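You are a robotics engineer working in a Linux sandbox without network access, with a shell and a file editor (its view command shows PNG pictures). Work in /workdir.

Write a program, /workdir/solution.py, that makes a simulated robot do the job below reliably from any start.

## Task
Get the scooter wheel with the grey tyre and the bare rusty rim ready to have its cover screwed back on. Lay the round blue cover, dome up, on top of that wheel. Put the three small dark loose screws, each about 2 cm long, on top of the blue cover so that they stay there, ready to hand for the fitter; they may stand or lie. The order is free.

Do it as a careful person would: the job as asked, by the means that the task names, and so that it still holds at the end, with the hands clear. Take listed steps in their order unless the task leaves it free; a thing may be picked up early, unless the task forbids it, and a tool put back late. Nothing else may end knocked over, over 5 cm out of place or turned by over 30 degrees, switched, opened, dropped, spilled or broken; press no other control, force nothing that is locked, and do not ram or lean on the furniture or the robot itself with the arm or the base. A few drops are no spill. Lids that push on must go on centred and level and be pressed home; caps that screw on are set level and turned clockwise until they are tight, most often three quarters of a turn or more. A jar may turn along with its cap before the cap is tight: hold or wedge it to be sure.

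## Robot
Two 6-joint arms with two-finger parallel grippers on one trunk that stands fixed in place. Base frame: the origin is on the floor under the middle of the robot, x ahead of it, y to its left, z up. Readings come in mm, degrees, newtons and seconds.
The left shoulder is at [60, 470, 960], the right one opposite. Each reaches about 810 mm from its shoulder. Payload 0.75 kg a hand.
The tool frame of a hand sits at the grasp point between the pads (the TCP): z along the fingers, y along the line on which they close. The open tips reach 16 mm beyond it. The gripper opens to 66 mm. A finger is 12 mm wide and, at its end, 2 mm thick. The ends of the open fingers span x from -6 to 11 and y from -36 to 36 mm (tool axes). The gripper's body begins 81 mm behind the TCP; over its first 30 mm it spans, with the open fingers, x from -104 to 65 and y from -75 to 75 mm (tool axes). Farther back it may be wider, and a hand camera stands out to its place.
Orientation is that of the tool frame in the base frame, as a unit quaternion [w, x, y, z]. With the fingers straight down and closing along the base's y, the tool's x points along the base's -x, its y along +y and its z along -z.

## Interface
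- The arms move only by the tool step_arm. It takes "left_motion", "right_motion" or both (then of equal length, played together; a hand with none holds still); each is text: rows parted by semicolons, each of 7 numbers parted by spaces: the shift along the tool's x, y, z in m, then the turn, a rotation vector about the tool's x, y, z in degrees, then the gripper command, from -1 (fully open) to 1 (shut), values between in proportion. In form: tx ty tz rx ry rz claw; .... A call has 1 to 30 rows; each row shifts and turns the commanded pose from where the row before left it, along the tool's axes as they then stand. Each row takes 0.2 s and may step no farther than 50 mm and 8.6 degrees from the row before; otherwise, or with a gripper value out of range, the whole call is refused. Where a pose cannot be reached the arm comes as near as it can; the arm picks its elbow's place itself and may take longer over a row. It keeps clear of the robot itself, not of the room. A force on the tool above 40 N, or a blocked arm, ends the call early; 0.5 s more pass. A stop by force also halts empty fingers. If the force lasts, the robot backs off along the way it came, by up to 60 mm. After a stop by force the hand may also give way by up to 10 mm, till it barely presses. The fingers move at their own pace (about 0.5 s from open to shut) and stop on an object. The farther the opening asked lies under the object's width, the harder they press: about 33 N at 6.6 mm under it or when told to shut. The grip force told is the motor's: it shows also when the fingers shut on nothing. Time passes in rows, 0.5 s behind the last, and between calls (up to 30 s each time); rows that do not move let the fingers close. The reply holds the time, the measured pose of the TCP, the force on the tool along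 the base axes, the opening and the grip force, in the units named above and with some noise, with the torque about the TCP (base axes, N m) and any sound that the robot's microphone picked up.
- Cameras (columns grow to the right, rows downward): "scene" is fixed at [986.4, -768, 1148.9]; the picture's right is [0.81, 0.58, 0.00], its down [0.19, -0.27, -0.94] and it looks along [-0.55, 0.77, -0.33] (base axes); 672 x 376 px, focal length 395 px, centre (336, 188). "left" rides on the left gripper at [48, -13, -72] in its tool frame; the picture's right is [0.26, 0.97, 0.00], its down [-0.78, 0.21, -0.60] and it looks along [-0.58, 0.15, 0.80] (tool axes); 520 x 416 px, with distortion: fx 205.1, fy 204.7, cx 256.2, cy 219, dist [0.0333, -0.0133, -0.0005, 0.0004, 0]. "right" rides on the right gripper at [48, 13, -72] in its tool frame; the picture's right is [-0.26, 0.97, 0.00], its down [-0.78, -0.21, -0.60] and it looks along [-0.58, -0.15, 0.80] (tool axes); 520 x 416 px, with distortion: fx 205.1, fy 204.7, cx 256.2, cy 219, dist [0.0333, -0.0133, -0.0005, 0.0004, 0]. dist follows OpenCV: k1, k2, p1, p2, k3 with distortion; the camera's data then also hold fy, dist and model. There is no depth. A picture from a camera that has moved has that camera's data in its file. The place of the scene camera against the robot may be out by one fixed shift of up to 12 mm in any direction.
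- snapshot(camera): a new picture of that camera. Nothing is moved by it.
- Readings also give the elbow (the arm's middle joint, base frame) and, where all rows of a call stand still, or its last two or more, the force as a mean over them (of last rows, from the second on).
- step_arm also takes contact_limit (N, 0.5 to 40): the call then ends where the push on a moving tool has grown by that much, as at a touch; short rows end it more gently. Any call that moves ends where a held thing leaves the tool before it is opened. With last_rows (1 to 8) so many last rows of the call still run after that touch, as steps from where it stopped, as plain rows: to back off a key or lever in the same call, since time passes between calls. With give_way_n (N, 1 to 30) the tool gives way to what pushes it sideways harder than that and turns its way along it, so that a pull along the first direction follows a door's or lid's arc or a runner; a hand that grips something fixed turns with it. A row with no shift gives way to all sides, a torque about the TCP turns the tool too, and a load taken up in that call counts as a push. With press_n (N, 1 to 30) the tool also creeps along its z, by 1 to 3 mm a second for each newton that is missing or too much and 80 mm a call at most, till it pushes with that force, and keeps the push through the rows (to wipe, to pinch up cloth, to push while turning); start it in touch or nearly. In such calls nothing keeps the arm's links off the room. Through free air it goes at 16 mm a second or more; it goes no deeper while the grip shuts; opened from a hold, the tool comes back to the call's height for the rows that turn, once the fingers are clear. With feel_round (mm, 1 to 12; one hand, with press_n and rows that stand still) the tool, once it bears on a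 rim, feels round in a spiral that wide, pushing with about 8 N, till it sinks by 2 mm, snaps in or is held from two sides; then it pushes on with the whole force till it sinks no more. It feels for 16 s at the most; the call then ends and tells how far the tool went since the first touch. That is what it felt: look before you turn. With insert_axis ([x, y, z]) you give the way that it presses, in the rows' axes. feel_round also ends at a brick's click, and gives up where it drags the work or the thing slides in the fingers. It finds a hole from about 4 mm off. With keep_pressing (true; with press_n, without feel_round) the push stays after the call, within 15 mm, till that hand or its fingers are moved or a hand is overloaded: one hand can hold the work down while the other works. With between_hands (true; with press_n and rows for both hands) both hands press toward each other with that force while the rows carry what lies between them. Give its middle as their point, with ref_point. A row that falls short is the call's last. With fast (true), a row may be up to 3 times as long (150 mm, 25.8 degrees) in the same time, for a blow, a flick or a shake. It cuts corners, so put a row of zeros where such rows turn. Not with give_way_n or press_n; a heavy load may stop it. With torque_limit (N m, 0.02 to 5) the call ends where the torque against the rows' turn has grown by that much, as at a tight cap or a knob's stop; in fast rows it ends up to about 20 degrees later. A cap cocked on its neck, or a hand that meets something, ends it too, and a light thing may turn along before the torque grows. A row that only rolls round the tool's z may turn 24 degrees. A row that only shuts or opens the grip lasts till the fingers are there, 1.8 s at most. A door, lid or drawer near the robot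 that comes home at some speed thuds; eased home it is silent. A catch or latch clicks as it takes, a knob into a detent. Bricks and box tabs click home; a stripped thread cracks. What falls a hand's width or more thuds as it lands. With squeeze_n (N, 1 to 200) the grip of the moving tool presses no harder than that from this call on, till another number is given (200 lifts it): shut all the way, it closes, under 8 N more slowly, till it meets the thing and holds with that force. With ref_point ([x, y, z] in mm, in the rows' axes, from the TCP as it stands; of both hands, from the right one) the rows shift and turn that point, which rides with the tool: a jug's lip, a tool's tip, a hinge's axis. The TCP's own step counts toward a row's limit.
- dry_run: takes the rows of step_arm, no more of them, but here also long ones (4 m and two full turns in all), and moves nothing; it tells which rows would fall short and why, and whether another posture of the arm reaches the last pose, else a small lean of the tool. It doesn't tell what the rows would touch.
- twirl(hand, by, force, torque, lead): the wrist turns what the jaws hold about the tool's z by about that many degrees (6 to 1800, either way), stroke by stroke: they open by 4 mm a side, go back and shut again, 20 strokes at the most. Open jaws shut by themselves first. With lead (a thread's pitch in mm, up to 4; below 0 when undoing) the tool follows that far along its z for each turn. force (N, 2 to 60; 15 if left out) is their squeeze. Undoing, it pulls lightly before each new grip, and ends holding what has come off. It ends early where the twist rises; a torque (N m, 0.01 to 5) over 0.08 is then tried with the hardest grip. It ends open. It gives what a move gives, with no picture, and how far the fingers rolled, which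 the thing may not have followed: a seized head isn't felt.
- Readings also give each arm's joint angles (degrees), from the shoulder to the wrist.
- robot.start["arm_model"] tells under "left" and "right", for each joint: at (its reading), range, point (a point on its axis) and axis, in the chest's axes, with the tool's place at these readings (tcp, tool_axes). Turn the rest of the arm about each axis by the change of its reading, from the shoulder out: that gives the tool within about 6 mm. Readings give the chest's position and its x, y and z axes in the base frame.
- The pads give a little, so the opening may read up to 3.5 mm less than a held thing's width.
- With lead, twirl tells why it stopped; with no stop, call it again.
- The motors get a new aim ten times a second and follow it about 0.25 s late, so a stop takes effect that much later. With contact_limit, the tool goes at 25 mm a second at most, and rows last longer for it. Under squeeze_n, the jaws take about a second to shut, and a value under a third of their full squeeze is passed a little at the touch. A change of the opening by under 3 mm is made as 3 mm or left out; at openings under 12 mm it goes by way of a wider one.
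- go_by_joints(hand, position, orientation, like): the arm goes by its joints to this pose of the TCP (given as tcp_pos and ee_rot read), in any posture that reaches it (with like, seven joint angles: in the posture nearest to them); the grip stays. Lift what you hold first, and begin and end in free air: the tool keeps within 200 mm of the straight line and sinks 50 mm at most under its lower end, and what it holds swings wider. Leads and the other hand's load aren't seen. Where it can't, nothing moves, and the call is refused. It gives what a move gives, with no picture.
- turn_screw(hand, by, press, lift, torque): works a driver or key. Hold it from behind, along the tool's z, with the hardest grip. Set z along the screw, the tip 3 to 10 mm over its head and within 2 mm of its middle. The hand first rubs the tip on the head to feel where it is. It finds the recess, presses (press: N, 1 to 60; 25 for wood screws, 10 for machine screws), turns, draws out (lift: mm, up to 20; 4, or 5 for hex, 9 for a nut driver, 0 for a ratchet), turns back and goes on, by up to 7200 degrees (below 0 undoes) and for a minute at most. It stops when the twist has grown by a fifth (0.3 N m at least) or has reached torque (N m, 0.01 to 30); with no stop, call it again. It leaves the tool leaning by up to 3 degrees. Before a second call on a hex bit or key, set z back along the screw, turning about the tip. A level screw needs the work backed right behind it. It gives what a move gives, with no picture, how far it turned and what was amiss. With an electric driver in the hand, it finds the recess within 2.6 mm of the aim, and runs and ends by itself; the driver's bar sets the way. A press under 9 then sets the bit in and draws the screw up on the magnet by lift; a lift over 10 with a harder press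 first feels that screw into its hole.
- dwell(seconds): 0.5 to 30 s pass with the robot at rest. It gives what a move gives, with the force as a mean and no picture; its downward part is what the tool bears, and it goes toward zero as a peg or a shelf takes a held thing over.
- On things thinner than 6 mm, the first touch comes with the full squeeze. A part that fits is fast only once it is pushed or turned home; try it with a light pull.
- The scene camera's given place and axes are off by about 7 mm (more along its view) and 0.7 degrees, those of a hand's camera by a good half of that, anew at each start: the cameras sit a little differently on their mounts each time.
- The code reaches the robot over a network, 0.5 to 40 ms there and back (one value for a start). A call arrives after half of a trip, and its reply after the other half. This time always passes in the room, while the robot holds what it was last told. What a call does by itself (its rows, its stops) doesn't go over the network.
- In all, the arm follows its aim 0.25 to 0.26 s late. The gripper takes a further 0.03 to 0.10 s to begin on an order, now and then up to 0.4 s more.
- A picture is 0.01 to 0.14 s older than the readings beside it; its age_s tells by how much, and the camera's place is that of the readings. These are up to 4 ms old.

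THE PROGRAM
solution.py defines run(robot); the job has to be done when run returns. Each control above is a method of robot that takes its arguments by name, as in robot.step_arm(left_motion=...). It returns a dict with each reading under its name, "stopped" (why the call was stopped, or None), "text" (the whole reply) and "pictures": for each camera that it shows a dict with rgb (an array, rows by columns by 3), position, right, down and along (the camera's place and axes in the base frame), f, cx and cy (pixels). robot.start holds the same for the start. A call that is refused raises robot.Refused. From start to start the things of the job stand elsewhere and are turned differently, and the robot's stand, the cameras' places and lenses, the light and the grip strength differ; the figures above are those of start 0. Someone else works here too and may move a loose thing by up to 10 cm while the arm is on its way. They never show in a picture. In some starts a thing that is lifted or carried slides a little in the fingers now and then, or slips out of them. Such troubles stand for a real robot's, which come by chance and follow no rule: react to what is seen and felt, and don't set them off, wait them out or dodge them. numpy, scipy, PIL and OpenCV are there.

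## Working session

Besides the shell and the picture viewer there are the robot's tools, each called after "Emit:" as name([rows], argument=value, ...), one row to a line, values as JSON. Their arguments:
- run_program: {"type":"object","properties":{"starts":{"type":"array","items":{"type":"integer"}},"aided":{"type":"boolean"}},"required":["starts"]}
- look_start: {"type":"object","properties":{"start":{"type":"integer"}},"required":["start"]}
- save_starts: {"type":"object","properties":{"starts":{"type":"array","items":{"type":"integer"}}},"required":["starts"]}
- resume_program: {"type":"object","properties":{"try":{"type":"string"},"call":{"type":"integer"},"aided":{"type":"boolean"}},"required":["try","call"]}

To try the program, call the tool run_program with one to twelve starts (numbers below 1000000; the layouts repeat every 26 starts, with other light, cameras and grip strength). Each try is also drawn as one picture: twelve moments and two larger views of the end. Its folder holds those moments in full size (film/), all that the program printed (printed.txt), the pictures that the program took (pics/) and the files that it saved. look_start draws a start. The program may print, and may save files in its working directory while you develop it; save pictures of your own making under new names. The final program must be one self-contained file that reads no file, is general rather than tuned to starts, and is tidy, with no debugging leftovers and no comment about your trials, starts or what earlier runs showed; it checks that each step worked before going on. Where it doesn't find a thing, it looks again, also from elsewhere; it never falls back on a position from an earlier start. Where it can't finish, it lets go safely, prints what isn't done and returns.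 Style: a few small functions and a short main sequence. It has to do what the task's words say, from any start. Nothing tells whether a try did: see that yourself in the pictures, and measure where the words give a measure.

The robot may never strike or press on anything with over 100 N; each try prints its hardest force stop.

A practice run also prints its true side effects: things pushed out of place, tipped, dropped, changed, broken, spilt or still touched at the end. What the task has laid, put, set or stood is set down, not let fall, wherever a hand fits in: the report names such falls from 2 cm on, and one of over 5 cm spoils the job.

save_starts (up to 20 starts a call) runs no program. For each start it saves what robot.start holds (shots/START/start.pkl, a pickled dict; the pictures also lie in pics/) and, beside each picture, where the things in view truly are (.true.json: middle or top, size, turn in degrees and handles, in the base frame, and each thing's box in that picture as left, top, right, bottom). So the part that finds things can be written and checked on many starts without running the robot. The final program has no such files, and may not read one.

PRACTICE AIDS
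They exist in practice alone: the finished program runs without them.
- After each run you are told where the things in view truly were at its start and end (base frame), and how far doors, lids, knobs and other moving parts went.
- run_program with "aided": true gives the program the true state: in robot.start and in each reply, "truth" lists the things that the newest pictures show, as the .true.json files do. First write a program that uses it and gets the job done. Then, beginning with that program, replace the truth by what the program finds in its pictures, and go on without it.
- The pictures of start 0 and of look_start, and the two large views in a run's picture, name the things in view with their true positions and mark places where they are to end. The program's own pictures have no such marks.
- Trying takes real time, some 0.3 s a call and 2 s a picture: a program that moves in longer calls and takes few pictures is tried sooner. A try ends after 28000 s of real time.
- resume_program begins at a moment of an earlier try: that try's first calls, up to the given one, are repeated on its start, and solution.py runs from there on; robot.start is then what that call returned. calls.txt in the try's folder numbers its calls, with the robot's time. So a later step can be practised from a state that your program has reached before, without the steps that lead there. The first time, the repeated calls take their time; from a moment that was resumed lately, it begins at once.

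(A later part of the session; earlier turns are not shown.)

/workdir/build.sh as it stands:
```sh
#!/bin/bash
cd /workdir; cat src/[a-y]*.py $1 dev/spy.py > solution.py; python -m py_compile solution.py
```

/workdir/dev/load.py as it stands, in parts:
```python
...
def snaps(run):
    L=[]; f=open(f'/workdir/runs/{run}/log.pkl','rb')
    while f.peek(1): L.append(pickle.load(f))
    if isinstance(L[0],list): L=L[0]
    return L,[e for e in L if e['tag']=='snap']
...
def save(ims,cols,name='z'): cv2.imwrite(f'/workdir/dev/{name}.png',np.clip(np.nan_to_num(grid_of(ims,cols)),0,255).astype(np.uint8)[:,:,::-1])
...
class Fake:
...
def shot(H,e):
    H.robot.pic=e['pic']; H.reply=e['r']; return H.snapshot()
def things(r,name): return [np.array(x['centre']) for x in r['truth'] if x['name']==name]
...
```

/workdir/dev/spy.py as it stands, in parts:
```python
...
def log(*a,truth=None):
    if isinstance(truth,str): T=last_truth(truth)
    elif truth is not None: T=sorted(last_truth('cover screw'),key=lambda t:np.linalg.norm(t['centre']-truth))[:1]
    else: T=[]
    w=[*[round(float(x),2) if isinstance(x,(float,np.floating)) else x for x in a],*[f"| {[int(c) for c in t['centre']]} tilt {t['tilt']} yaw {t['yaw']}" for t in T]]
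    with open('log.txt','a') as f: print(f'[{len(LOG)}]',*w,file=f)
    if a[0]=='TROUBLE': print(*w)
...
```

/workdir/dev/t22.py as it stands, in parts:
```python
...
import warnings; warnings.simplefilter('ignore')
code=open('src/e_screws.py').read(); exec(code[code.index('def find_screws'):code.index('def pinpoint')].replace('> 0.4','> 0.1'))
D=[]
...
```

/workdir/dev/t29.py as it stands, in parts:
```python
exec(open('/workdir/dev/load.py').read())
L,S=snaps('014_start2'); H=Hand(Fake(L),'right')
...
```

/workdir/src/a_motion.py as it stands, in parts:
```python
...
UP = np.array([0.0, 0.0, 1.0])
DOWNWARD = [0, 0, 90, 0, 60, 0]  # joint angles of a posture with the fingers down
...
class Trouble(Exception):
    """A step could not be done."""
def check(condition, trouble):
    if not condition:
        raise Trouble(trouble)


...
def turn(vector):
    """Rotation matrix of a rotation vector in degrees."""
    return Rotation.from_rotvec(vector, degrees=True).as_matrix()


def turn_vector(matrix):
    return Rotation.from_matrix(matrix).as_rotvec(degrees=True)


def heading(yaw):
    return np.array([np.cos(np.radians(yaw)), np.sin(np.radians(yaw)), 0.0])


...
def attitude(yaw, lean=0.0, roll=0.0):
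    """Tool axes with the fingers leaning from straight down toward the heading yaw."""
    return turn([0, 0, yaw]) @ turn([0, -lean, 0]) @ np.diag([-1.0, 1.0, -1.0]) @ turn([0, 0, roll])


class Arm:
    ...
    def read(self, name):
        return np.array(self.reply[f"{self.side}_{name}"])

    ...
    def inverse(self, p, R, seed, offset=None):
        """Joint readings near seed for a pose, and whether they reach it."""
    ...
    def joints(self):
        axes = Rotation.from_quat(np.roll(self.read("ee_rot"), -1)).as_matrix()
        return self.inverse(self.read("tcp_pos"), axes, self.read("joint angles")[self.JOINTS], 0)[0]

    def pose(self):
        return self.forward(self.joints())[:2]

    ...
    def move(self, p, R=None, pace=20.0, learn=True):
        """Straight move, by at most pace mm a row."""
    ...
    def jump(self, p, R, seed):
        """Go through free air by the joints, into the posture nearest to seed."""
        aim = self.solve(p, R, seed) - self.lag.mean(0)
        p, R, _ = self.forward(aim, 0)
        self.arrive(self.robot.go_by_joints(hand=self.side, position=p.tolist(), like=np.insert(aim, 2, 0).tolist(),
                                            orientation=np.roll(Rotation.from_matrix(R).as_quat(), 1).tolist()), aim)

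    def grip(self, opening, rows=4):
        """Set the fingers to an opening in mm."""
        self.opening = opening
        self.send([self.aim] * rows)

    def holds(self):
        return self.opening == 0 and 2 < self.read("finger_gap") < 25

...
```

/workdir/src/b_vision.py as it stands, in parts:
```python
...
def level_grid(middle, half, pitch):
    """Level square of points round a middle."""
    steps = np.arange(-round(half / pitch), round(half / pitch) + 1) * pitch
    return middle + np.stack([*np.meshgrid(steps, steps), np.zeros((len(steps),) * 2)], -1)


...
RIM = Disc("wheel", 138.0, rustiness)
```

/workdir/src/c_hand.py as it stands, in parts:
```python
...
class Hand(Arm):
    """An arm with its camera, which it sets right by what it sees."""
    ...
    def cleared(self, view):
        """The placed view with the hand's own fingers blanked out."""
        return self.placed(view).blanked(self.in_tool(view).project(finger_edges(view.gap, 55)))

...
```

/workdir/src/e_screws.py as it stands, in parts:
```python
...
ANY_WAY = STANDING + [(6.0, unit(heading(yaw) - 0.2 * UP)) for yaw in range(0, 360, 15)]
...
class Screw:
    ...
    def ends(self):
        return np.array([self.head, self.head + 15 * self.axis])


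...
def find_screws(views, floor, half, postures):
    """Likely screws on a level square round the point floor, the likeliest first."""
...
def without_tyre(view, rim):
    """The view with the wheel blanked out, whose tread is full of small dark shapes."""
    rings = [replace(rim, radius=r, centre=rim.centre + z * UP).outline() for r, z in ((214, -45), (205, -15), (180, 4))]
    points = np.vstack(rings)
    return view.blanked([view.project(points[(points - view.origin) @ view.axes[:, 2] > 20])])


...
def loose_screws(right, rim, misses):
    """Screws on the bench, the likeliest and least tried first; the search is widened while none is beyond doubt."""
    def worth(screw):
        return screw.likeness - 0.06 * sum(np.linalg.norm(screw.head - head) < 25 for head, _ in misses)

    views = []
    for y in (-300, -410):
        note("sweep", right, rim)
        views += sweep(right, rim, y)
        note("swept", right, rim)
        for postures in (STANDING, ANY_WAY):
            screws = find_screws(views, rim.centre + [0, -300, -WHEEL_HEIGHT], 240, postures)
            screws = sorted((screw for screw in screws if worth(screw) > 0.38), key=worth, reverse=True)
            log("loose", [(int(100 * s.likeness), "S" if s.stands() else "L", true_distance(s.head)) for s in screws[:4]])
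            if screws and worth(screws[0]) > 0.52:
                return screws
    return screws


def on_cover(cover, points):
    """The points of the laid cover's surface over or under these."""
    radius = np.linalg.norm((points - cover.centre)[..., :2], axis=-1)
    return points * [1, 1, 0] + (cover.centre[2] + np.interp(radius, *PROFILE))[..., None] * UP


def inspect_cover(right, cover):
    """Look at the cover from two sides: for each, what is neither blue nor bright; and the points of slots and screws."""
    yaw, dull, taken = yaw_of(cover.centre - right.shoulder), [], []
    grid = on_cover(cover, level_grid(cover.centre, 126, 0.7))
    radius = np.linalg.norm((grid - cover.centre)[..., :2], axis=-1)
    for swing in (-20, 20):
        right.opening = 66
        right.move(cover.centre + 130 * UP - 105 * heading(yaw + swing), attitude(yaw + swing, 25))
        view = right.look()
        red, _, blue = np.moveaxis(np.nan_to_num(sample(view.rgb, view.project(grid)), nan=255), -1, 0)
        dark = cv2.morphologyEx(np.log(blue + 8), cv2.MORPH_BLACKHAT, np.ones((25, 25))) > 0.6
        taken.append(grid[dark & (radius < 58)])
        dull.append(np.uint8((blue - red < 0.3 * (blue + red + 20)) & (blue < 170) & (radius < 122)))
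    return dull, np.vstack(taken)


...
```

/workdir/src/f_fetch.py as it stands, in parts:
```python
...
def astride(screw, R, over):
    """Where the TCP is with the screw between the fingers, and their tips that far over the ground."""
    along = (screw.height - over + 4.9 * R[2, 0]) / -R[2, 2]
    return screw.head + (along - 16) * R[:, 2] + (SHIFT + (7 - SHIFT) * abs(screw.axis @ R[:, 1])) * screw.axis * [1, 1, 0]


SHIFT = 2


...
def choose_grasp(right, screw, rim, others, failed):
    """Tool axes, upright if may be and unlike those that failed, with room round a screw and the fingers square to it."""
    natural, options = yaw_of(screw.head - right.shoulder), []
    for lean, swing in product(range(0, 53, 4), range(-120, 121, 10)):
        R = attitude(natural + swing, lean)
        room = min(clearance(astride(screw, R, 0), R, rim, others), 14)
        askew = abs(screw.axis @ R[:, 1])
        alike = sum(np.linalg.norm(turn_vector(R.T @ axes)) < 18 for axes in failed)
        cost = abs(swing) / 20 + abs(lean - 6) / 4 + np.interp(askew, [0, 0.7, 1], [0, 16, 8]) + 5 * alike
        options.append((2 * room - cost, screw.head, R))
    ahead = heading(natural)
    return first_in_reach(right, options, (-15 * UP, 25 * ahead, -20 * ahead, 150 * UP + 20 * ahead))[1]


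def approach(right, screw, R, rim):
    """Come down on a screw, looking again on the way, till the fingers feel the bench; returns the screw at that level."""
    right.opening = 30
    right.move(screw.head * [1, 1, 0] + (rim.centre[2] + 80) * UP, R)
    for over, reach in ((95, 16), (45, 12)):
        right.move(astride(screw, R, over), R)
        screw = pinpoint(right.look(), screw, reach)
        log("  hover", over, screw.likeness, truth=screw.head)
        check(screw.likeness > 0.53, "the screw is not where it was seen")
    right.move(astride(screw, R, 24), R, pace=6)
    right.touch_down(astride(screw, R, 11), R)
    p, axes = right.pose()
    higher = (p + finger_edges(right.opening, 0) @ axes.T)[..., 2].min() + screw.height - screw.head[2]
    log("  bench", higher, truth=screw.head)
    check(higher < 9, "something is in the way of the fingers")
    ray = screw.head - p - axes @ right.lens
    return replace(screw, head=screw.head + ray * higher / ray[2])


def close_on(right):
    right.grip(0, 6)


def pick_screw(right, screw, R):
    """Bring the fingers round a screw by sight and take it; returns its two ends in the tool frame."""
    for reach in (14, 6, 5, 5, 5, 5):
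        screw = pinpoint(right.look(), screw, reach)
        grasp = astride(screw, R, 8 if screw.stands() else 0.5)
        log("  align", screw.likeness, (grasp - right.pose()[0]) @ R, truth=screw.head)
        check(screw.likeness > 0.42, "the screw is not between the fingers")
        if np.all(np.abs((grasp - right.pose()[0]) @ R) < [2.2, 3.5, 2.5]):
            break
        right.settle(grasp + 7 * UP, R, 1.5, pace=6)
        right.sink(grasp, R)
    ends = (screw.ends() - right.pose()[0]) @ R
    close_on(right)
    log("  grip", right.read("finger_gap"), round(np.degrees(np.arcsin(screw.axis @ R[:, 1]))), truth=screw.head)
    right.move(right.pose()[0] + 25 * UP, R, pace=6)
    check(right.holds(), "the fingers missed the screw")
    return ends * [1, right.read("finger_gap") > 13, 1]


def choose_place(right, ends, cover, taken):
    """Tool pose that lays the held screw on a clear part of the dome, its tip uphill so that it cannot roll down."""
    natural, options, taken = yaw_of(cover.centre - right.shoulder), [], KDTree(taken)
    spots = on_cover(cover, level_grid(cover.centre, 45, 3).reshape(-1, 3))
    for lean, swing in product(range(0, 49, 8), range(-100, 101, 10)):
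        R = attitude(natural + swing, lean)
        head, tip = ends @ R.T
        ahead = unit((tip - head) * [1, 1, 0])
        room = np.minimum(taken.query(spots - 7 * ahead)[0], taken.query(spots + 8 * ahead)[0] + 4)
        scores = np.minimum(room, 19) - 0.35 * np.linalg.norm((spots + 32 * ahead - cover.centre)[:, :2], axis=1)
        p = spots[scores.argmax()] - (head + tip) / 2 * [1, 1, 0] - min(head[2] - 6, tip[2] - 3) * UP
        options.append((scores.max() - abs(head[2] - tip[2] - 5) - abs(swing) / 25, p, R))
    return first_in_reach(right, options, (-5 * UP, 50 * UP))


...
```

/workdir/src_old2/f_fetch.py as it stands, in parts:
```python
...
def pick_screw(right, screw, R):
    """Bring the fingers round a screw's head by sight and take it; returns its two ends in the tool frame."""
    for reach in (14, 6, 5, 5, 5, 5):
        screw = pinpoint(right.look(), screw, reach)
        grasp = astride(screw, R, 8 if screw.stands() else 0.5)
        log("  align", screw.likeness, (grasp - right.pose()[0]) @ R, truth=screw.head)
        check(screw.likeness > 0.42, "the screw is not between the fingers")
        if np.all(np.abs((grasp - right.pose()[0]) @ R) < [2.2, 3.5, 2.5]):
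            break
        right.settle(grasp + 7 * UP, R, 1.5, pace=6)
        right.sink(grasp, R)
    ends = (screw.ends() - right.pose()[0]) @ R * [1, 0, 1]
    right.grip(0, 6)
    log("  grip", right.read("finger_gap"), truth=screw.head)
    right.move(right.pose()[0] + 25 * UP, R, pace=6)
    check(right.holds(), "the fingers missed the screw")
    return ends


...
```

Emit:
run_program(starts=[2,4,9,13,15,12], aided=true)

```text
start 2: the program ran to its end; ended at 1121 s after 712 calls; force stops 0; side effects: none; picture: runs/017_start2/film.png
truly, at the start (base frame, mm): wheel cover middle [500.0, 240.0, 901.0], turned -90.0 degrees; scooter wheel middle [470.0, -70.0, 767.0], turned -90.0 degrees; cover screw middle [420.0, -310.0, 730.0], turned -108.0 degrees; cover screw middle [345.0, -319.0, 730.0], turned -91.0 degrees; cover screw middle [466.0, -419.0, 730.0], turned 93.0 degrees; spark plug middle [641.0, 551.0, 926.0], turned -90.0 degrees; old engine middle [686.0, 744.0, 852.0], turned -90.0 degrees; hammer middle [786.0, -177.0, 861.0], turned -93.0 degrees; brake drum middle [712.0, -391.0, 738.0], turned -90.0 degrees
truly, at the end (base frame, mm): wheel cover middle [500.0, 240.0, 901.0], turned -90.0 degrees; scooter wheel middle [470.0, -70.0, 767.0], turned -90.0 degrees; cover screw middle [420.0, -310.0, 730.0], turned -108.0 degrees; cover screw middle [345.0, -319.0, 730.0], turned -91.0 degrees; cover screw middle [458.0, -414.0, 725.0], turned 50.0 degrees; brake drum middle [712.0, -391.0, 738.0], turned -90.0 degrees; crankcase half middle [701.0, -585.0, 759.0], turned -90.0 degrees; clutch cover middle [456.0, -667.0, 740.0], turned -90.0 degrees; spark plug middle [641.0, 551.0, 926.0], turned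 -90.0 degrees; old engine middle [686.0, 744.0, 852.0], turned -90.0 degrees; gear shaft middle [875.0, -424.0, 742.0], turned -90.0 degrees; hammer middle [786.0, -177.0, 861.0], turned -93.0 degrees
truly, parts that move: wheel axle turns from 0 (shut) to 360 (open) degrees: 0 at the start, 0 to 0 on the way, 0 at the end
TROUBLE !! 471.6 stopped in row 3 (right hand): the held thing left the tool; the commanded pose is now the measured one []

start 4: the program ran to its end; ended at 987 s after 659 calls; force stops 0; side effects: none; picture: runs/017_start4/film.png
truly, at the start (base frame, mm): wheel cover middle [550.0, 290.0, 901.0], turned -90.0 degrees; scooter wheel middle [520.0, -20.0, 767.0], turned -90.0 degrees; cover screw middle [456.0, -275.0, 730.0], turned 1.0 degrees; cover screw middle [379.0, -285.0, 730.0], turned 83.0 degrees; cover screw middle [517.0, -392.0, 730.0], turned -34.0 degrees; spark plug middle [691.0, 601.0, 926.0], turned -90.0 degrees; old engine middle [736.0, 794.0, 852.0], turned -90.0 degrees
truly, at the end (base frame, mm): wheel cover middle [550.0, 290.0, 901.0], turned -90.0 degrees; scooter wheel middle [520.0, -20.0, 767.0], turned -90.0 degrees; cover screw middle [456.0, -275.0, 730.0], turned 1.0 degrees; cover screw middle [379.0, -285.0, 730.0], turned 83.0 degrees; cover screw middle [665.0, -346.0, 725.0], turned -3.0 degrees; brake drum middle [762.0, -341.0, 738.0], turned -90.0 degrees; crankcase half middle [751.0, -535.0, 759.0], turned -90.0 degrees; clutch cover middle [506.0, -617.0, 740.0], turned -90.0 degrees; gear shaft middle [925.0, -374.0, 742.0], turned -90.0 degrees; spark plug middle [691.0, 601.0, 926.0], turned -90.0 degrees; old engine middle [736.0, 794.0, 852.0], turned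 -90.0 degrees; hammer middle [836.0, -127.0, 861.0], turned -93.0 degrees
truly, parts that move: wheel axle turns from 0 (shut) to 360 (open) degrees: 0 at the start, 0 to 0 on the way, 0 at the end
TROUBLE the screw is not where it was seen
TROUBLE !! 976.5 stopped in row 4 (right hand): the held thing left the tool; the commanded pose is now the measured one []
TROUBLE stopped in row 4 (right hand): the held thing left the tool; the commanded pose is now the measured one

start 9: the program ran to its end; ended at 1793 s after 1182 calls; force stops 0; side effects: none; picture: runs/017_start9/film.png
truly, at the start (base frame, mm): wheel cover middle [500.0, 240.0, 901.0], turned -90.0 degrees; scooter wheel middle [470.0, -70.0, 767.0], turned -90.0 degrees; cover screw middle [490.0, -378.0, 730.0], turned -66.0 degrees; cover screw middle [407.0, -314.0, 730.0], turned 104.0 degrees; cover screw middle [521.0, -410.0, 730.0], turned 11.0 degrees; spark plug middle [641.0, 551.0, 926.0], turned -90.0 degrees; old engine middle [686.0, 744.0, 852.0], turned -90.0 degrees
truly, at the end (base frame, mm): wheel cover middle [500.0, 240.0, 901.0], turned -90.0 degrees; scooter wheel middle [470.0, -70.0, 767.0], turned -90.0 degrees; cover screw middle [507.0, -405.0, 725.0], turned 157.0 degrees; cover screw middle [407.0, -314.0, 730.0], turned 104.0 degrees; cover screw middle [498.0, -397.0, 725.0], turned -9.0 degrees; brake drum middle [712.0, -391.0, 738.0], turned -90.0 degrees; crankcase half middle [701.0, -585.0, 759.0], turned -90.0 degrees; clutch cover middle [456.0, -667.0, 740.0], turned -90.0 degrees; gear shaft middle [875.0, -424.0, 742.0], turned -90.0 degrees; spark plug middle [641.0, 551.0, 926.0], turned -90.0 degrees; old engine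 middle [686.0, 744.0, 852.0], turned -90.0 degrees; hammer middle [786.0, -177.0, 861.0], turned -93.0 degrees
TROUBLE !! 1781.8 stopped in row 3 (right hand): the held thing left the tool; the commanded pose is now the measured one []

start 13: the program crashed; ended at 784 s after 503 calls; force stops 0; side effects: none; picture: runs/017_start13/film.png
truly, at the start (base frame, mm): wheel cover middle [500.0, 240.0, 901.0], turned -90.0 degrees; scooter wheel middle [470.0, -70.0, 767.0], turned -90.0 degrees; cover screw middle [427.0, -352.0, 730.0], turned -173.0 degrees; cover screw middle [338.0, -335.0, 730.0], turned 9.0 degrees; cover screw middle [484.0, -396.0, 730.0], turned 143.0 degrees; spark plug middle [641.0, 551.0, 926.0], turned -90.0 degrees; old engine middle [686.0, 744.0, 852.0], turned -90.0 degrees
truly, at the end (base frame, mm): wheel cover middle [500.0, 240.0, 901.0], turned -90.0 degrees; scooter wheel middle [470.0, -70.0, 767.0], turned -90.0 degrees; cover screw middle [427.0, -352.0, 730.0], turned -173.0 degrees; cover screw middle [338.0, -335.0, 730.0], turned 9.0 degrees; cover screw middle [473.0, -418.0, 725.0], turned 33.0 degrees; brake drum middle [712.0, -391.0, 738.0], turned -90.0 degrees; spark plug middle [641.0, 551.0, 926.0], turned -90.0 degrees; crankcase half middle [701.0, -585.0, 759.0], turned -90.0 degrees; old engine middle [686.0, 744.0, 852.0], turned -90.0 degrees; gear shaft middle [875.0, -424.0, 742.0], turned -90.0 degrees; hammer middle [786.0, -177.0, 861.0], turned -93.0 degrees
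truly, parts that move: wheel axle turns from 0 (shut) to 360 (open) degrees: 0 at the start, 0 to 0 on the way, 0 at the end
TROUBLE !! 459.4 stopped in row 3 (right hand): the held thing left the tool; the commanded pose is now the measured one []
TROUBLE stopped in row 3 (right hand): the held thing left the tool; the commanded pose is now the measured one
TROUBLE !! 755.8 None ["right hand out of reach, approached as far as the arm can: row 12 (row 12: the arm can't t"]
TROUBLE the right hand feels nothing under it
TROUBLE !! 779.8 None ['right hand out of reach, approached as far as the arm can: row 2 (row 2: joint 6 at its en']
Traceback (most recent call last):
  File "solution.py", line 932, in experiment
    right.move(p + 40 * UP, Q); right.touch_down(p + 14 * UP, Q); right.grip(right.read("finger_gap") + 5, 3); right.grip(30, 3)
                                ~~~~~~~~~~~~~~~~^^^^^^^^^^^^^^^^
  File "solution.py", line 188, in touch_down
    raise Trouble(f"the {self.side} hand feels nothing under it")
<run_path>.Trouble: the right hand feels nothing under it

During handling of the above exception, another exception occurred:

Traceback (most recent call last):
  File "solution.py", line 969, in run
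    (globals().get('experiment') or _run)(Spy(robot))
    ~~~~~~~~~~~~~~~~~~~~~~~~~~~~~~~~~~~~~^^^^^^^^^^^^
  File "solution.py", line 938, in experiment
    log("TROUBLE", t); right.let_go(); centre = screw.head
                       ~~~~~~~~~~~~^^
  File "solution.py", line 216, in let_go
    self.move(self.pose()[0] - 50 * R[:, 2], R, pace=8)
    ~~~~~~~~~^^^^^^^^^^^^^^^^^^^^^^^^^^^^^^^^^^^^^^^^^^
  File "solution.py", line 155, in move
    self.follow([(here + s * (p - here), axes @ turn(s * swing)) for s in shares], learn)
    ~~~~~~~~~~~^^^^^^^^^^^^^^^^^^^^^^^^^^^^^^^^^^^^^^^^^^^^^^^^^^^^^^^^^^^^^^^^^^^^^^^^^^
  File "solution.py", line 137, in follow
    q = self.solve(p, R, q) if len(aims) == len(poses) - 1 else self.inverse(p, R, q)[0]
        ~~~~~~~~~~^^^^^^^^^
  File "solution.py", line 97, in solve
    check(reached, f"the {self.side} hand cannot reach {p.round()}")
    ~~~~~^^^^^^^^^^^^^^^^^^^^^^^^^^^^^^^^^^^^^^^^^^^^^^^^^^^^^^^^^^^
  File "solution.py", line 24, in check
    raise Trouble(trouble)
<run_path>.Trouble: the right hand cannot reach [ 443. -427.  780.]

start 15: the program ran to its end; ended at 1594 s after 1080 calls; force stops 0; side effects: none; picture: runs/017_start15/film.png
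truly, at the start (base frame, mm): wheel cover middle [550.0, 340.0, 901.0], turned -90.0 degrees; scooter wheel middle [520.0, 30.0, 767.0], turned -90.0 degrees; cover screw middle [479.0, -215.0, 730.0], turned -109.0 degrees; cover screw middle [425.0, -212.0, 730.0], turned 175.0 degrees; cover screw middle [504.0, -360.0, 730.0], turned -53.0 degrees; spark plug middle [691.0, 651.0, 926.0], turned -90.0 degrees; old engine middle [736.0, 844.0, 852.0], turned -90.0 degrees
truly, at the end (base frame, mm): wheel cover middle [550.0, 340.0, 901.0], turned -90.0 degrees; scooter wheel middle [520.0, 30.0, 767.0], turned -90.0 degrees; cover screw middle [479.0, -215.0, 730.0], turned -109.0 degrees; cover screw middle [425.0, -212.0, 730.0], turned 175.0 degrees; cover screw middle [479.0, -399.0, 725.0], turned 177.0 degrees; brake drum middle [762.0, -291.0, 738.0], turned -90.0 degrees; crankcase half middle [751.0, -485.0, 759.0], turned -90.0 degrees; clutch cover middle [506.0, -567.0, 740.0], turned -90.0 degrees; gear shaft middle [925.0, -324.0, 742.0], turned -90.0 degrees; spark plug middle [691.0, 651.0, 926.0], turned -90.0 degrees; old engine middle [736.0, 844.0, 852.0], turned -90.0 degrees; hammer middle [835.0, -77.0, 861.0], turned -93.0 degrees
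truly, parts that move: wheel axle turns from 0 (shut) to 360 (open) degrees: 0 at the start, 0 to 0 on the way, 0 at the end

start 12: the program ran to its end; ended at 1092 s after 737 calls; force stops 0; side effects: none; picture: runs/017_start12/film.png
truly, at the start (base frame, mm): wheel cover middle [500.0, 290.0, 901.0], turned -90.0 degrees; scooter wheel middle [470.0, -20.0, 767.0], turned -90.0 degrees; cover screw middle [516.0, -334.0, 730.0], turned 87.0 degrees; cover screw middle [405.0, -258.0, 730.0], turned 2.0 degrees; cover screw middle [578.0, -349.0, 730.0], turned 53.0 degrees; grease tin middle [500.0, 290.0, 809.0], turned -90.0 degrees; screwdriver middle [724.0, 115.0, 865.0], turned 6.0 degrees
truly, at the end (base frame, mm): wheel cover middle [500.0, 290.0, 901.0], turned -90.0 degrees; scooter wheel middle [470.0, -20.0, 767.0], turned -90.0 degrees; cover screw middle [517.0, -364.0, 729.0], turned -153.0 degrees; cover screw middle [515.0, -360.0, 725.0], turned 124.0 degrees; brake drum middle [712.0, -341.0, 738.0], turned -90.0 degrees; crankcase half middle [701.0, -535.0, 759.0], turned -90.0 degrees; gear shaft middle [875.0, -374.0, 742.0], turned -90.0 degrees; clutch cover middle [456.0, -617.0, 740.0], turned -90.0 degrees; grease tin middle [500.0, 290.0, 809.0], turned -90.0 degrees; hammer middle [786.0, -127.0, 861.0], turned -93.0 degrees; clutch bell middle [459.0, -736.0, 740.0], turned -90.0 degrees; screwdriver middle [724.0, 115.0, 865.0], turned 6.0 degrees; steel shim middle [548.0, -793.0, 721.0], turned -90.0 degrees
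truly, parts that move: wheel axle turns from 0 (shut) to 360 (open) degrees: 0 at the start, 0 to 0 on the way, 0 at the end
```

```bash
cd /workdir; pkill -f "sleep 20"; sed -n '5p;20p;40p' dev/mem.txt; grep -h "MB" runs/017*/log.txt; cat > dev/t30.py <<'E'
import glob,collections,sys
R=[l.split() for f in glob.glob(f'/workdir/runs/{sys.argv[1]}*/log.txt') for l in open(f) if 'RESULT' in l]
R=[r[2:9] for r in R if r[2]!='-1']
for k,name in enumerate(('theta','lean','shift','close')):
    c=collections.defaultdict(list)
    for r in R: c[r[k]].append(int(r[4]))
    print(name,{a:f'{b.count(1)}/{len(b)}' for a,b in sorted(c.items())})
print([r for r in R if r[4]!='1'])
c=collections.defaultdict(list)
for r in R: c[int(r[0])].append(float(r[5]))
for a in sorted(c): print(a,sorted(c[a]))
E
python dev/t30.py 017; for s in 2 4 9 12; do tail -3 runs/017_start$s/log.txt | head -2| cut -c1-140; done
```

```text
17:44:51 848 19 15 138 15 15 123 14 129 138 15 116 15 138
17:49:52 936 19 15 160 15 15 137 15 154 150 15 137 15 137
17:56:33 563 19 15 144 15 148
[740] MB 196 cpu 107.41
[1083] MB 196 cpu 109.2
[715] MB 196 cpu 116.17
[662] MB 196 cpu 92.7
[1185] MB 196 cpu 150.68
theta {'0': '13/15', '15': '17/17', '30': '13/13', '45': '16/17', '60': '11/14', '75': '13/19', '90': '4/5'}
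lean {'28': '25/29', '8': '62/71'}
shift {'0': '48/56', '3': '39/44'}
close {'<lambda>': '33/35', 'slow': '27/31', 'soft': '27/34'}
[['75', '8', '0', '<lambda>', '0', '0.0', '-0.2'], ['0', '8', '0', 'soft', '0', '0.0', '1.0'], ['75', '28', '3', 'slow', '0', '0.0', '0.3'], ['75', '8', '0', 'slow', '-1', '30.0', '-0.2'], ['0', '8', '0', 'soft', '-1', '0.0', '-0.9'], ['60', '28', '0', 'soft', '0', '0.0', '-0.3'], ['45', '8', '3', 'soft', '-1', '10.6', '-0.7'], ['75', '8', '3', 'soft', '-1', '28.9', '-0.2'], ['60', '28', '0', '<lambda>', '0', '0.0', '0.5'], ['60', '8', '3', 'soft', '0', '0.0', '0.5'], ['75', '28', '3', 'soft', '-1', '30.0', '-0.1'], ['75', '8', '0', 'slow', '0', '0.0', '0.3'], ['90', '8', '0', 'slow', '-1', '29.7', '0.0']]
0 [0.0, 0.0, 4.1, 10.2, 10.4, 10.4, 10.5, 10.5, 10.5, 10.5, 10.5, 10.5, 10.5, 10.6, 10.6]
15 [3.9, 9.3, 10.1, 10.1, 10.2, 10.3, 10.3, 10.4, 10.4, 10.4, 10.4, 10.4, 10.4, 10.4, 10.4, 10.4, 10.4]
30 [4.0, 4.0, 10.0, 10.0, 10.0, 10.1, 10.2, 10.2, 10.3, 10.4, 10.5, 10.5, 10.5]
45 [4.0, 4.0, 4.2, 9.6, 10.0, 10.0, 10.0, 10.2, 10.4, 10.4, 10.4, 10.4, 10.4, 10.4, 10.5, 10.6, 10.8]
60 [0.0, 0.0, 0.0, 4.0, 8.7, 10.3, 10.7, 18.5, 18.5, 18.9, 19.0, 19.0, 19.2, 19.2]
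75 [0.0, 0.0, 0.0, 18.9, 18.9, 19.0, 19.1, 19.2, 19.2, 19.2, 19.2, 19.2, 19.2, 19.2, 19.2, 19.4, 28.9, 30.0, 30.0]
90 [18.9, 18.9, 19.0, 19.0, 29.7]
[696] RESULT 30 8 0 soft 1 10.3 0.9 | [456, -419, 797] tilt 79 yaw 74.0
[715] TROUBLE lost
[654] TROUBLE stopped in row 4 (right hand): the held thing left the tool; the commanded pose is now the measured one
[662] TROUBLE lost
[1177] RESULT 0 8 0 soft -1 0.0 -0.9 | [508, -405, 725] tilt 79 yaw 157.0
[1185] TROUBLE lost
[724] RESULT 45 28 0 <lambda> 1 10.2 -0.5 | [542, -333, 795] tilt 77 yaw 118.0
[740] TROUBLE lost
```

```bash
cd /workdir; for s in 2 4 9 13 12 15; do grep -B4 -A1 -E "RESULT (0|15|30|45) [0-9]+ [03] [a-z<>]+ (0|-1)|!!.*left the tool" runs/017_start$s/log.txt | grep -v "hover\|bench" | cut -c1-110 | sed "s/^/$s /"; done
cat > dev/t31.py <<'E'
exec(open('/workdir/dev/load.py').read())
ims=[]
for s in (2,4,12):
    L,S=snaps(f'017_start{s}'); H=Hand(Fake(L),'right'); n=next(e for e in L if e['tag']=='note'); H.lens,H.offset=n['lens'],n['offset']; rim=replace(RIM,centre=n['a'][0],normal=UP)
    V=[without_tyre(H.cleared(shot(H,e)),rim) for e in S[-3:]]
    W=things(L[0]['r'],'scooter wheel')[0]; T=[(c+rim.centre-W-[0,0,41]) for c in things(S[-2],'cover screw')]
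    c=V[1].origin*[1,1,0]+[50,0,rim.centre[2]-90]
    print(s,[t.round() for t in T],[(f.head.round(),round(float(f.likeness),2)) for f in find_screws(V,c,200,ANY_WAY)])
    ims+=[255*(np.nan_to_num(v.rgb[:300,60:480])/255)**.7 for v in V]
save(ims,3)
E
python dev/t31.py
```

```text
2 [303]   align 0.68 [-0.5 -0.8 -0.4] | [482, -410, 725] tilt 79 yaw 121.0
2 [304] TROUBLE !! 471.6 stopped in row 3 (right hand): the held thing left the tool; the commanded pose is now 
2 [304] RESULT 45 8 3 soft -1 10.6 -0.7 | [489, -410, 725] tilt 79 yaw 85.0
4 [643]   align 0.71 [-0.5  3.4 -0.1] | [518, -400, 725] tilt 79 yaw 135.0
4 [645]   grip 18.9 -58 | [518, -404, 725] tilt 79 yaw 136.0
4 [647] RESULT 60 8 0 soft 1 18.9 0.5 | [519, -410, 793] tilt 80 yaw 135.0
4 [654] TROUBLE !! 976.5 stopped in row 4 (right hand): the held thing left the tool; the commanded pose is now 
4 [654] TROUBLE stopped in row 4 (right hand): the held thing left the tool; the commanded pose is now the measu
9 [1137]   align 0.74 [-6.   3.9  0.3] | [520, -429, 725] tilt 79 yaw -63.0
9 [1147]   align 0.72 [-6.9  1.9  0.3] | [520, -429, 725] tilt 79 yaw -63.0
9 [1157]   align 0.7 [-4.6  3.8 -0. ] | [520, -429, 725] tilt 79 yaw -63.0
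9 [1167]   align 0.69 [-6.6  1.2  0.2] | [520, -429, 725] tilt 79 yaw -63.0
9 [1177] TROUBLE !! 1781.8 stopped in row 3 (right hand): the held thing left the tool; the commanded pose is no
9 [1177] RESULT 0 8 0 soft -1 0.0 -0.9 | [508, -405, 725] tilt 79 yaw 157.0
9 [1185] TROUBLE lost
13 [293]   align 0.65 [-3.5 -2.   1.3] | [490, -415, 725] tilt 79 yaw -75.0
13 [297]   align 0.62 [0.  0.4 0.1] | [490, -415, 725] tilt 79 yaw -75.0
13 [299]   grip 10.2 58 | [495, -412, 724] tilt 77 yaw -84.0
13 [301] RESULT 60 28 3 slow 1 8.7 -0.3 | [497, -412, 799] tilt 70 yaw -94.0
13 [305] TROUBLE !! 459.4 stopped in row 3 (right hand): the held thing left the tool; the commanded pose is now 
13 [305] TROUBLE stopped in row 3 (right hand): the held thing left the tool; the commanded pose is now the measu
15 [1037]   align 0.76 [6.6 8.7 3.9] | [516, -372, 725] tilt 79 yaw -27.0
15 [1048]   align 0.73 [ 6.2  6.8 -0.4] | [516, -372, 725] tilt 79 yaw -27.0
15 [1062]   align 0.78 [6.  7.1 2.9] | [516, -372, 725] tilt 79 yaw -27.0
15 [1074]   grip 0.0 0 | [479, -399, 725] tilt 79 yaw 177.0
15 [1075] RESULT 0 8 0 soft 0 0.0 1.0 | [479, -399, 725] tilt 79 yaw 177.0
15 [1083] TROUBLE lost
2 [array([ 415., -298.,  734.]), array([ 340., -307.,  734.]), array([ 453., -402.,  729.])] [(array([ 470., -404.,  728.]), 0.47)]
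4 [array([ 453., -263.,  734.]), array([ 376., -273.,  734.]), array([ 662., -334.,  729.])] [(array([ 664., -329.,  728.]), 0.48)]
12 [array([ 507., -346.,  730.]), array([ 505., -342.,  726.])] [(array([ 520., -354.,  725.]), 0.45)]
```

View /workdir/dev/z.png

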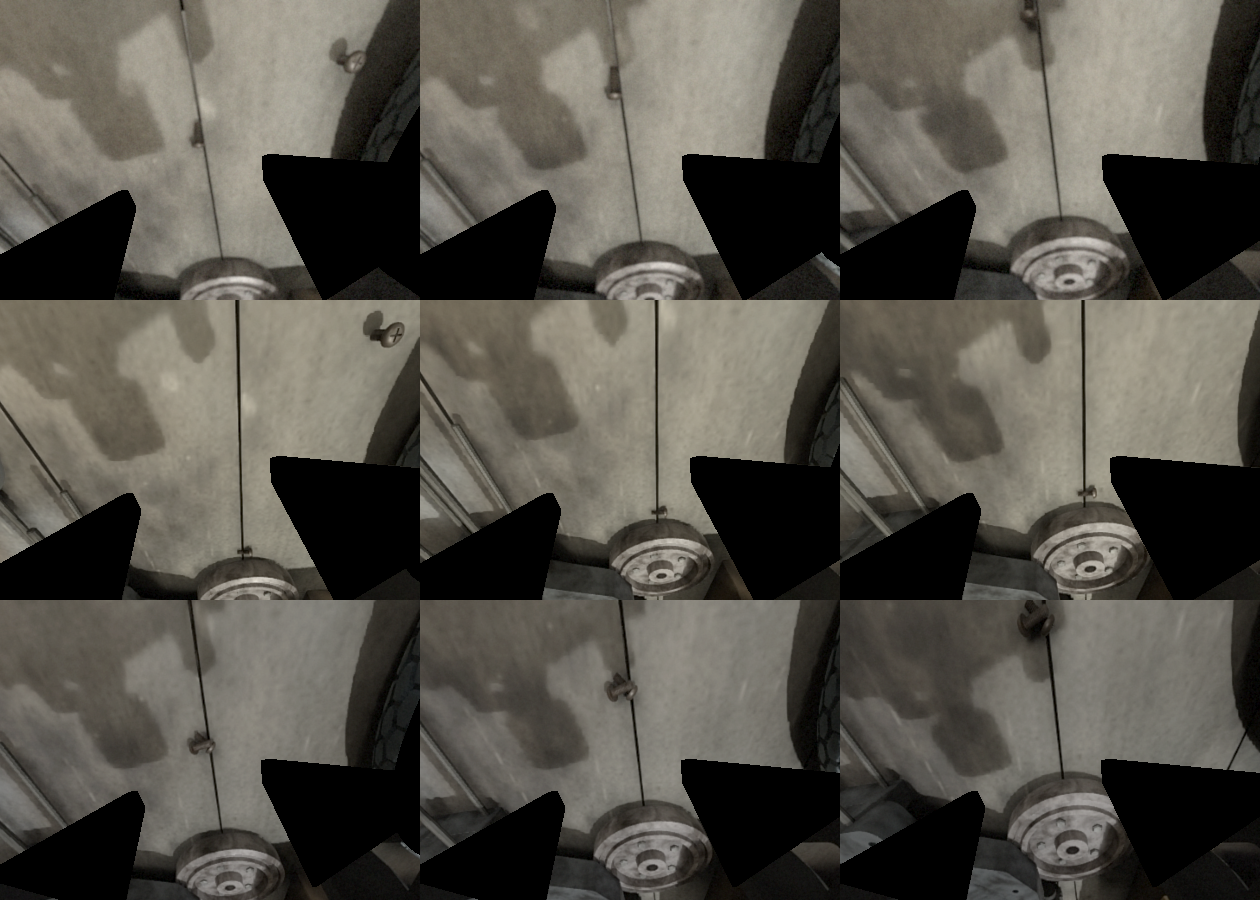

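```bash
cd /workdir; python - <<'E'
exec(open('/workdir/dev/load.py').read())
for run,a,b in (('017_start15',1026,1050),('017_start9',1130,1148)):
    L,S=snaps(run); H=Hand(Fake(L),'right'); print(H.limits.T)
    for i in range(a,b):
        e=L[i]
        if e['tag'] in('snap','note','start'): continue
        r=e['r']; p=np.array(r['right_tcp_pos'])
        print(i,e['kw'].get('right_motion','').count(';')+1,p,np.array(r['right_joint angles'])[[0,1,3,4,5,6]],np.array(r['right_contact_force']))
E
```

```text
[[-175. -104.    2. -175. -105. -175.]
 [ 175.   70.  178.  175.  126.  175.]]
1026 5 [ 529.4 -362.5  744.4] [ 10.4  41.4  91.4   9.   42.4 -54. ] [18.7  3.2 -7.5]
1027 5 [ 529.7 -362.1  744.8] [ 10.3  41.3  91.3   9.3  42.5 -54.1] [10.8  2.7 -8.8]
1028 5 [ 529.3 -364.   744.8] [ 10.2  41.3  91.3   8.9  42.8 -54.2] [ 5.8  1.1 -7.4]
1029 5 [ 530.8 -363.6  746. ] [ 10.2  41.3  91.2   8.9  42.7 -53.8] [17.   1.9 -7.3]
1030 5 [ 530.6 -362.2  746.1] [ 10.3  41.2  91.2   9.2  42.6 -53.8] [17.   3.  -5.6]
1031 11 [ 533.8 -360.9  747.1] [ 10.4  41.2  91.2   9.4  41.8 -54.2] [13.6  2.7 -7.6]
1032 3 [ 532.6 -361.7  745.8] [ 10.3  41.1  91.6   9.6  41.3 -54.5] [16.3  2.4 -5.1]
1033 3 [ 531.  -363.8  743.7] [ 10.1  41.1  92.3   9.8  40.7 -55. ] [15.1  2.7 -5.2]
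1034 3 [ 529.8 -364.3  742.4] [ 10.   41.1  92.7   9.9  40.1 -55.2] [12.1  3.5 -3.8]
1035 3 [ 530.1 -364.3  741.9] [ 10.   41.1  92.9  10.   39.6 -55.3] [11.6  1.7 -3.2]
1037 5 [ 527.3 -363.9  744.9] [ 10.2  41.   92.    9.4  42.4 -54.3] [-6.2 -2.  -4.8]
1038 5 [ 530.2 -363.4  747.4] [ 10.2  41.   91.4   9.   42.7 -54. ] [11.8  1.1 -6.5]
1039 5 [ 530.2 -363.2  747.6] [ 10.4  41.   91.4   8.7  42.7 -53.7] [ 8.5  0.4 -6.1]
1040 5 [ 530.6 -362.6  747.8] [ 10.4  40.9  91.4   9.   42.7 -54. ] [15.1  3.4 -5.3]
1041 5 [ 531.6 -363.1  748.9] [ 10.2  40.9  91.2   9.   42.8 -54. ] [16.2  3.9 -3.8]
1042 6 [ 533.2 -363.7  749.5] [ 10.   40.9  91.2   9.5  42.4 -54.4] [ 8.4  2.  -5.6]
1043 6 [ 531.7 -363.4  748.7] [ 10.2  40.9  91.4   9.   42.4 -53.9] [12.2  1.9 -4.9]
1044 6 [ 530.9 -363.5  748.8] [ 10.3  40.8  91.4   8.7  42.6 -54.1] [10.4  2.  -6.3]
1045 11 [ 530.  -362.3  739.8] [ 10.4  42.   91.2   9.2  41.9 -54.4] [ 5.9  2.   5.1]
1046 3 [ 528.3 -363.2  737.7] [ 10.3  42.1  91.6   9.2  41.5 -54.5] [ 5.8  1.3  4.1]
1048 5 [ 528.8 -363.8  742.6] [ 10.3  41.5  91.5   8.9  42.3 -54. ] [12.8  3.8 -9.5]
1049 5 [ 527.4 -364.   743.1] [ 10.2  41.5  91.5   9.   42.8 -54. ] [ 8.7  1.6 -7.7]
[[-175. -104.    2. -175. -105. -175.]
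 [ 175.   70.  178.  175.  126.  175.]]
1130 5 [ 514.2 -436.4  739.4] [  2.7  39.5  96.4   5.3  41.5 -54.3] [ 9.5  0.5 -6.7]
1131 5 [ 515.  -435.9  739.7] [  2.7  39.4  96.4   5.5  41.3 -54.6] [10.   0.7 -6.3]
1132 5 [ 515.  -436.2  739.9] [  2.5  39.4  96.4   5.9  41.3 -55.2] [ 9.7  0.3 -5.8]
1133 5 [ 514.9 -437.5  739.9] [  2.5  39.4  96.4   5.3  41.3 -54.5] [ 6.1 -0.3 -6.3]
1134 5 [ 513.7 -436.9  739.8] [  2.5  39.3  96.6   5.6  41.4 -54.7] [ 8.   0.2 -7.2]
1135 9 [ 515.8 -439.6  736. ] [  2.2  40.   96.2   5.6  41.  -55.3] [-16.   -2.5  10.1]
1137 5 [ 512.2 -435.   737.2] [  2.7  39.7  96.5   5.9  41.7 -55.1] [ 9.8  1.2 -8.5]
1138 5 [ 514.3 -436.   738.1] [  2.6  39.6  96.6   5.8  41.  -55.2] [12.3  0.7 -9.4]
1139 5 [ 513.  -435.6  738.3] [  2.6  39.5  96.6   5.9  41.4 -55.2] [12.5  1.5 -7.9]
1140 5 [ 513.7 -435.9  738.7] [  2.6  39.5  96.6   5.8  41.2 -55.2] [11.   2.5 -8.5]
1141 5 [ 513.  -435.9  738.7] [  2.6  39.4  96.7   5.9  41.2 -54.9] [15.8  0.2 -7.8]
1142 5 [ 512.4 -437.   738.8] [  2.6  39.4  96.7   5.4  41.4 -54.5] [ 9.1  0.2 -7.3]
1143 5 [ 513.8 -436.7  739.4] [  2.6  39.3  96.7   5.5  41.3 -54.5] [-2.8 -1.  -4.7]
1144 5 [ 515.  -436.1  740.9] [  2.6  39.3  96.4   5.5  41.5 -54.5] [-4.4 -0.7 -5.3]
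1145 9 [ 514.  -439.7  735.9] [  2.2  39.9  96.4   5.6  41.2 -54.5] [-11.4  -2.6  10.9]
1147 6 [ 513.8 -435.1  738. ] [  2.9  39.6  96.5   5.2  41.3 -54. ] [11.6  0.3 -8.7]
```

```bash
cd /workdir; python - <<'E'
exec(open('/workdir/dev/load.py').read())
for run in ('017_start15','017_start9'):
    L,S=snaps(run); H=Hand(Fake(L),'right'); out=[]
    for i,e in enumerate(L):
        if e['tag']=='go_by_joints':
            p=np.array(e['kw']['position']); R=Rotation.from_quat(np.roll(e['kw']['orientation'],-1)).as_matrix()
        elif e['tag']=='step_arm':
            for row in e['kw']['right_motion'].split(';'):
                v=np.array(row.split(),float); p=p+R@v[:3]*1000; R=R@turn(v[3:6])
            H.reply=e['r']; q=H.joints(); aim=H.inverse(p,R,q,0)[0]
            if e['r']['right_tcp_pos'][2]>745: out.append((e['r']['time'],*(q-aim)))
    out=np.array(out)
    for t in range(0,1800,200):
        m=out[(out[:,0]>t)&(out[:,0]<t+200)]
        if len(m): print(run,t,np.percentile(m[:,1:],10,axis=0).round(2).tolist(),np.percentile(m[:,1:],90,axis=0).round(2).tolist())
E
```

```text
017_start15 0 [-0.14, 0.16, -0.33, -0.44, -0.45, -0.22] [0.18, 2.51, 0.81, 0.16, 0.55, 0.38]
017_start15 200 [-0.03, 0.47, -1.21, -0.55, 0.07, 0.01] [0.36, 3.13, 0.08, -0.11, 0.82, 0.79]
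017_start15 400 [-0.17, 1.01, -1.84, -0.54, 0.19, -3.21] [0.26, 3.5, -0.82, 3.24, 1.1, 0.7]
017_start15 600 [-0.02, 1.55, -2.46, -0.59, 0.39, -0.16] [0.23, 4.03, -1.72, -0.07, 1.19, 0.51]
017_start15 800 [-0.41, 1.97, -2.71, -0.88, -0.07, -2.36] [0.17, 4.42, -1.88, 2.0, 0.74, 0.6]
017_start15 1000 [-0.25, 2.22, -2.89, -2.65, -0.14, -0.74] [0.01, 4.38, -2.01, 0.43, 0.9, 2.51]
017_start15 1200 [-0.31, 2.51, -3.89, -0.65, 0.34, -0.53] [-0.02, 4.72, -2.92, 0.08, 1.08, 0.44]
017_start15 1400 [-0.16, 2.42, -3.61, -1.14, 0.05, 0.21] [0.13, 4.79, -2.7, -0.53, 0.78, 0.96]
017_start9 0 [-0.14, 0.16, -0.32, -0.58, -0.41, -0.22] [0.17, 2.59, 0.89, 0.21, 0.52, 0.6]
017_start9 200 [-0.22, 0.54, -0.62, -1.05, -0.36, -0.02] [0.15, 2.77, 0.45, -0.12, 0.51, 1.57]
017_start9 400 [-0.06, 0.97, -1.12, -2.65, -0.88, 1.06] [0.5, 3.43, 0.02, -0.51, 1.41, 3.36]
017_start9 600 [0.46, 1.28, -1.37, -4.04, -1.93, -4.82] [1.09, 3.64, 0.09, 6.05, 1.37, 4.74]
017_start9 800 [0.53, 1.65, -2.18, -6.82, -2.62, 1.02] [1.62, 4.01, -0.77, 0.79, 0.79, 8.44]
017_start9 1000 [0.9, 2.14, -1.99, -3.23, -0.53, 3.48] [1.42, 4.5, -1.19, -2.23, 0.72, 4.79]
017_start9 1200 [1.25, 2.39, -2.71, -5.98, -0.86, 3.83] [2.06, 5.14, -0.9, -2.05, 3.31, 7.86]
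017_start9 1400 [1.57, 2.49, -2.35, -4.3, -1.13, 5.2] [2.19, 4.71, -0.86, -2.89, 0.42, 6.84]
017_start9 1600 [1.74, 2.03, -1.84, -4.36, -1.91, 5.4] [2.55, 4.95, -0.58, -3.14, 0.13, 7.36]
```

```bash
cd /workdir; python - <<'E'
s=open('src/f_fetch.py').read()
s=s.replace("(SHIFT + (7 - SHIFT) * abs(screw.axis @ R[:, 1])) * screw.axis * [1, 1, 0]\n\n\nSHIFT = 2\n","7 * abs(screw.axis @ R[:, 1]) * screw.axis * [1, 1, 0]\n")
s=s.replace('''        askew = abs(screw.axis @ R[:, 1])
        alike = sum(np.linalg.norm(turn_vector(R.T @ axes)) < 18 for axes in failed)
        cost = abs(swing) / 20 + abs(lean - 6) / 4 + np.interp(askew, [0, 0.7, 1], [0, 16, 8]) + 5 * alike
''','''        askew = np.interp(np.degrees(np.arcsin(abs(screw.axis @ R[:, 1]))), [0, 20, 45, 60, 75], [0, 2, 8, 22, 18])
        alike = sum(np.linalg.norm(turn_vector(R.T @ axes)) < 18 for axes in failed)
        cost = abs(swing) / 20 + abs(lean - 6) / 4 + askew + 5 * alike - 2 * screw.axis @ heading(natural + swing)
''')
s=s.replace('''def close_on(right):
    right.grip(0, 6)


''','')
s=s.replace("    close_on(right)\n","    right.grip(0, 6)\n")
s=s.replace("    right.opening = 30\n","    right.opening = 30 + 8 * (screw.axis @ R[:, 1]) ** 2\n")
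s=s.replace("ends = (screw.ends() - right.pose()[0]) @ R\n","ends = (screw.ends() - right.pose()[0]) @ R * [1, 0, 1]\n")
s=s.replace('''    right.move(right.pose()[0] + 25 * UP, R, pace=6)
    check(right.holds(), "the fingers missed the screw")
    return ends * [1, right.read("finger_gap") > 13, 1]
''','''    right.move(right.pose()[0] - 25 * R[:, 2], R, pace=6)
    check(right.holds(), "the fingers missed the screw")
    if right.read("finger_gap") > 13:
        right.move(right.pose()[0] + 30 * R[:, 0] * [1, 1, 0], R, pace=6)
        raise Trouble("the screw is held end to end and has to be taken anew")
    return ends
''')
s=s.replace('''    spots = on_cover(cover, level_grid(cover.centre, 45, 3).reshape(-1, 3))
''','''    spots = on_cover(cover, level_grid(cover.centre, 45, 3).reshape(-1, 3))
    spots = spots[np.linalg.norm(spots - right.shoulder, axis=1) < 735]
''')
open('src/f_fetch.py','w').write(s)
s=open('src/e_screws.py').read()
s=s.replace("        right.move(cover.centre + 130 * UP - 105 * heading(yaw + swing), attitude(yaw + swing, 25))","        right.jump(cover.centre + 130 * UP - 105 * heading(yaw + swing), attitude(yaw + swing, 25), DOWNWARD)")
s=s.replace("for y in (-300, -410):","for y in (-300, -410, -210):")
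open('src/e_screws.py','w').write(s)
E
python dev/t29.py | tail -6; grep -h "lifted\|carried\|held \|laid" runs/01[56]*/log.txt | awk '{k=$2; if(k=="lifted"||k=="carried")print k,$3,"tilt",$(NF-0); }' | sort | uniq -c | sort -k2,2 -k5n | awk '{printf "%s;", $0}' | tr -s ' ' ; echo; grep -h " held " runs/01[56]*/log.txt | cut -d'|' -f1 | cut -d' ' -f3- | awk 'NR%2==1{printf "%s;",$0}'; ./build.sh
```

```text
[570, 30] stand 8 34 48 at [-27. -18.] apex 9 room 25 | 64 48 at [-15. -36.] apex 16 room 15 | 4 48 at [-36.   3.] apex 14 room 16 |
[570, 30] stand 30 34 48 at [-27. -18.] apex 9 room 25 | 64 48 at [-15. -36.] apex 16 room 15 | 4 48 at [-36.   3.] apex 14 room 16 |
[570, 30] fwd 8 34 24 at [-27. -18.] apex 9 room 25 | 64 24 at [-15. -36.] apex 16 room 15 | 14 32 at [-36.   3.] apex 16 room 17 |
[570, 30] back 8 74 48 at [-15.  24.] apex 21 room 20 | 74 48 at [-33.  42.] apex 44 room 16 | 64 32 at [-18. -12.] apex 43 room 19 |
[570, 30] side 30 -6 48 at [-12. -33.] apex 13 room 16 | 34 40 at [ 21. -42.] apex 24 room 15 | 14 40 at [  3. -42.] apex 20 room 10 |
[570, 30] side 30 44 48 at [-24.  21.] apex 9 room 22 | 84 48 at [-36.   0.] apex 13 room 16 | 94 48 at [-27. -21.] apex 18 room 18 |
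 1 carried 4.8 tilt 3; 1 carried 4.9 tilt 3; 1 carried 5.3 tilt 4; 1 carried 5.6 tilt 5; 4 carried 5.5 tilt 5; 2 carried 5.6 tilt 6; 1 carried 5.5 tilt 7; 2 carried 5.7 tilt 7; 1 carried 6.1 tilt 8; 1 carried 6.3 tilt 8; 1 carried 6.2 tilt 9; 1 carried 6.3 tilt 9; 1 carried 6.5 tilt 9; 1 carried 6.4 tilt 10; 1 carried 6.5 tilt 10; 1 lifted 4.5 tilt 1; 1 lifted 4.9 tilt 2; 1 lifted 5.1 tilt 3; 1 lifted 5.2 tilt 4; 1 lifted 5.5 tilt 5; 2 lifted 5.3 tilt 5; 2 lifted 5.6 tilt 5; 1 lifted 5.2 tilt 6; 1 lifted 5.4 tilt 6; 2 lifted 5.5 tilt 6; 2 lifted 5.7 tilt 6; 1 lifted 5.9 tilt 7; 1 lifted 6.1 tilt 7; 1 lifted 6.3 tilt 8; 1 lifted 6.2 tilt 9; 1 lifted 6.5 tilt 9;
[-1.7  1.2  2.8] 18.7 5.1 ;[ 1.5  2.2 -4. ] 18.0 4.8 ;[-0.7  0.9  0.6] 18.1 5.7 ;[-1.   0.8  0.4] 17.8 5.6 ;[-0.8  0.1  2.7] 18.0 5.8 ;[-1.   1.4  0.1] 19.3 5.9 ;[-0.4  2.2 -0.9] 17.9 5.7 ;[-2.1  2.3 -5.7] 18.2 5.3 ;[-1.4  1.5 -0.3] 17.9 5.5 ;[0.1 0.6 4.7] 17.9 6.1 ;[-0.3 -0.9  0.6] 17.9 6.2 ;[-0.6  1.3  0.4] 17.9 6.5 ;[0.  2.3 2.8] 18.4 5.5 ;[-0.8  2.2  0.9] 19.1 5.7 ;[-0.4  1.  -0.7] 18.0 6.3 ;[-1.1  2.2 -5.3] 18.5 6.3 ;[ 0.4 -0.8  3.2] 17.3 6.1 ;[0.6 1.2 3. ] 17.7 5.5 ;[-0.1  0.9  1.2] 17.9 5.5 ;[ 6.  -1.5 -5.6] 20.3 6.2 ;
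```

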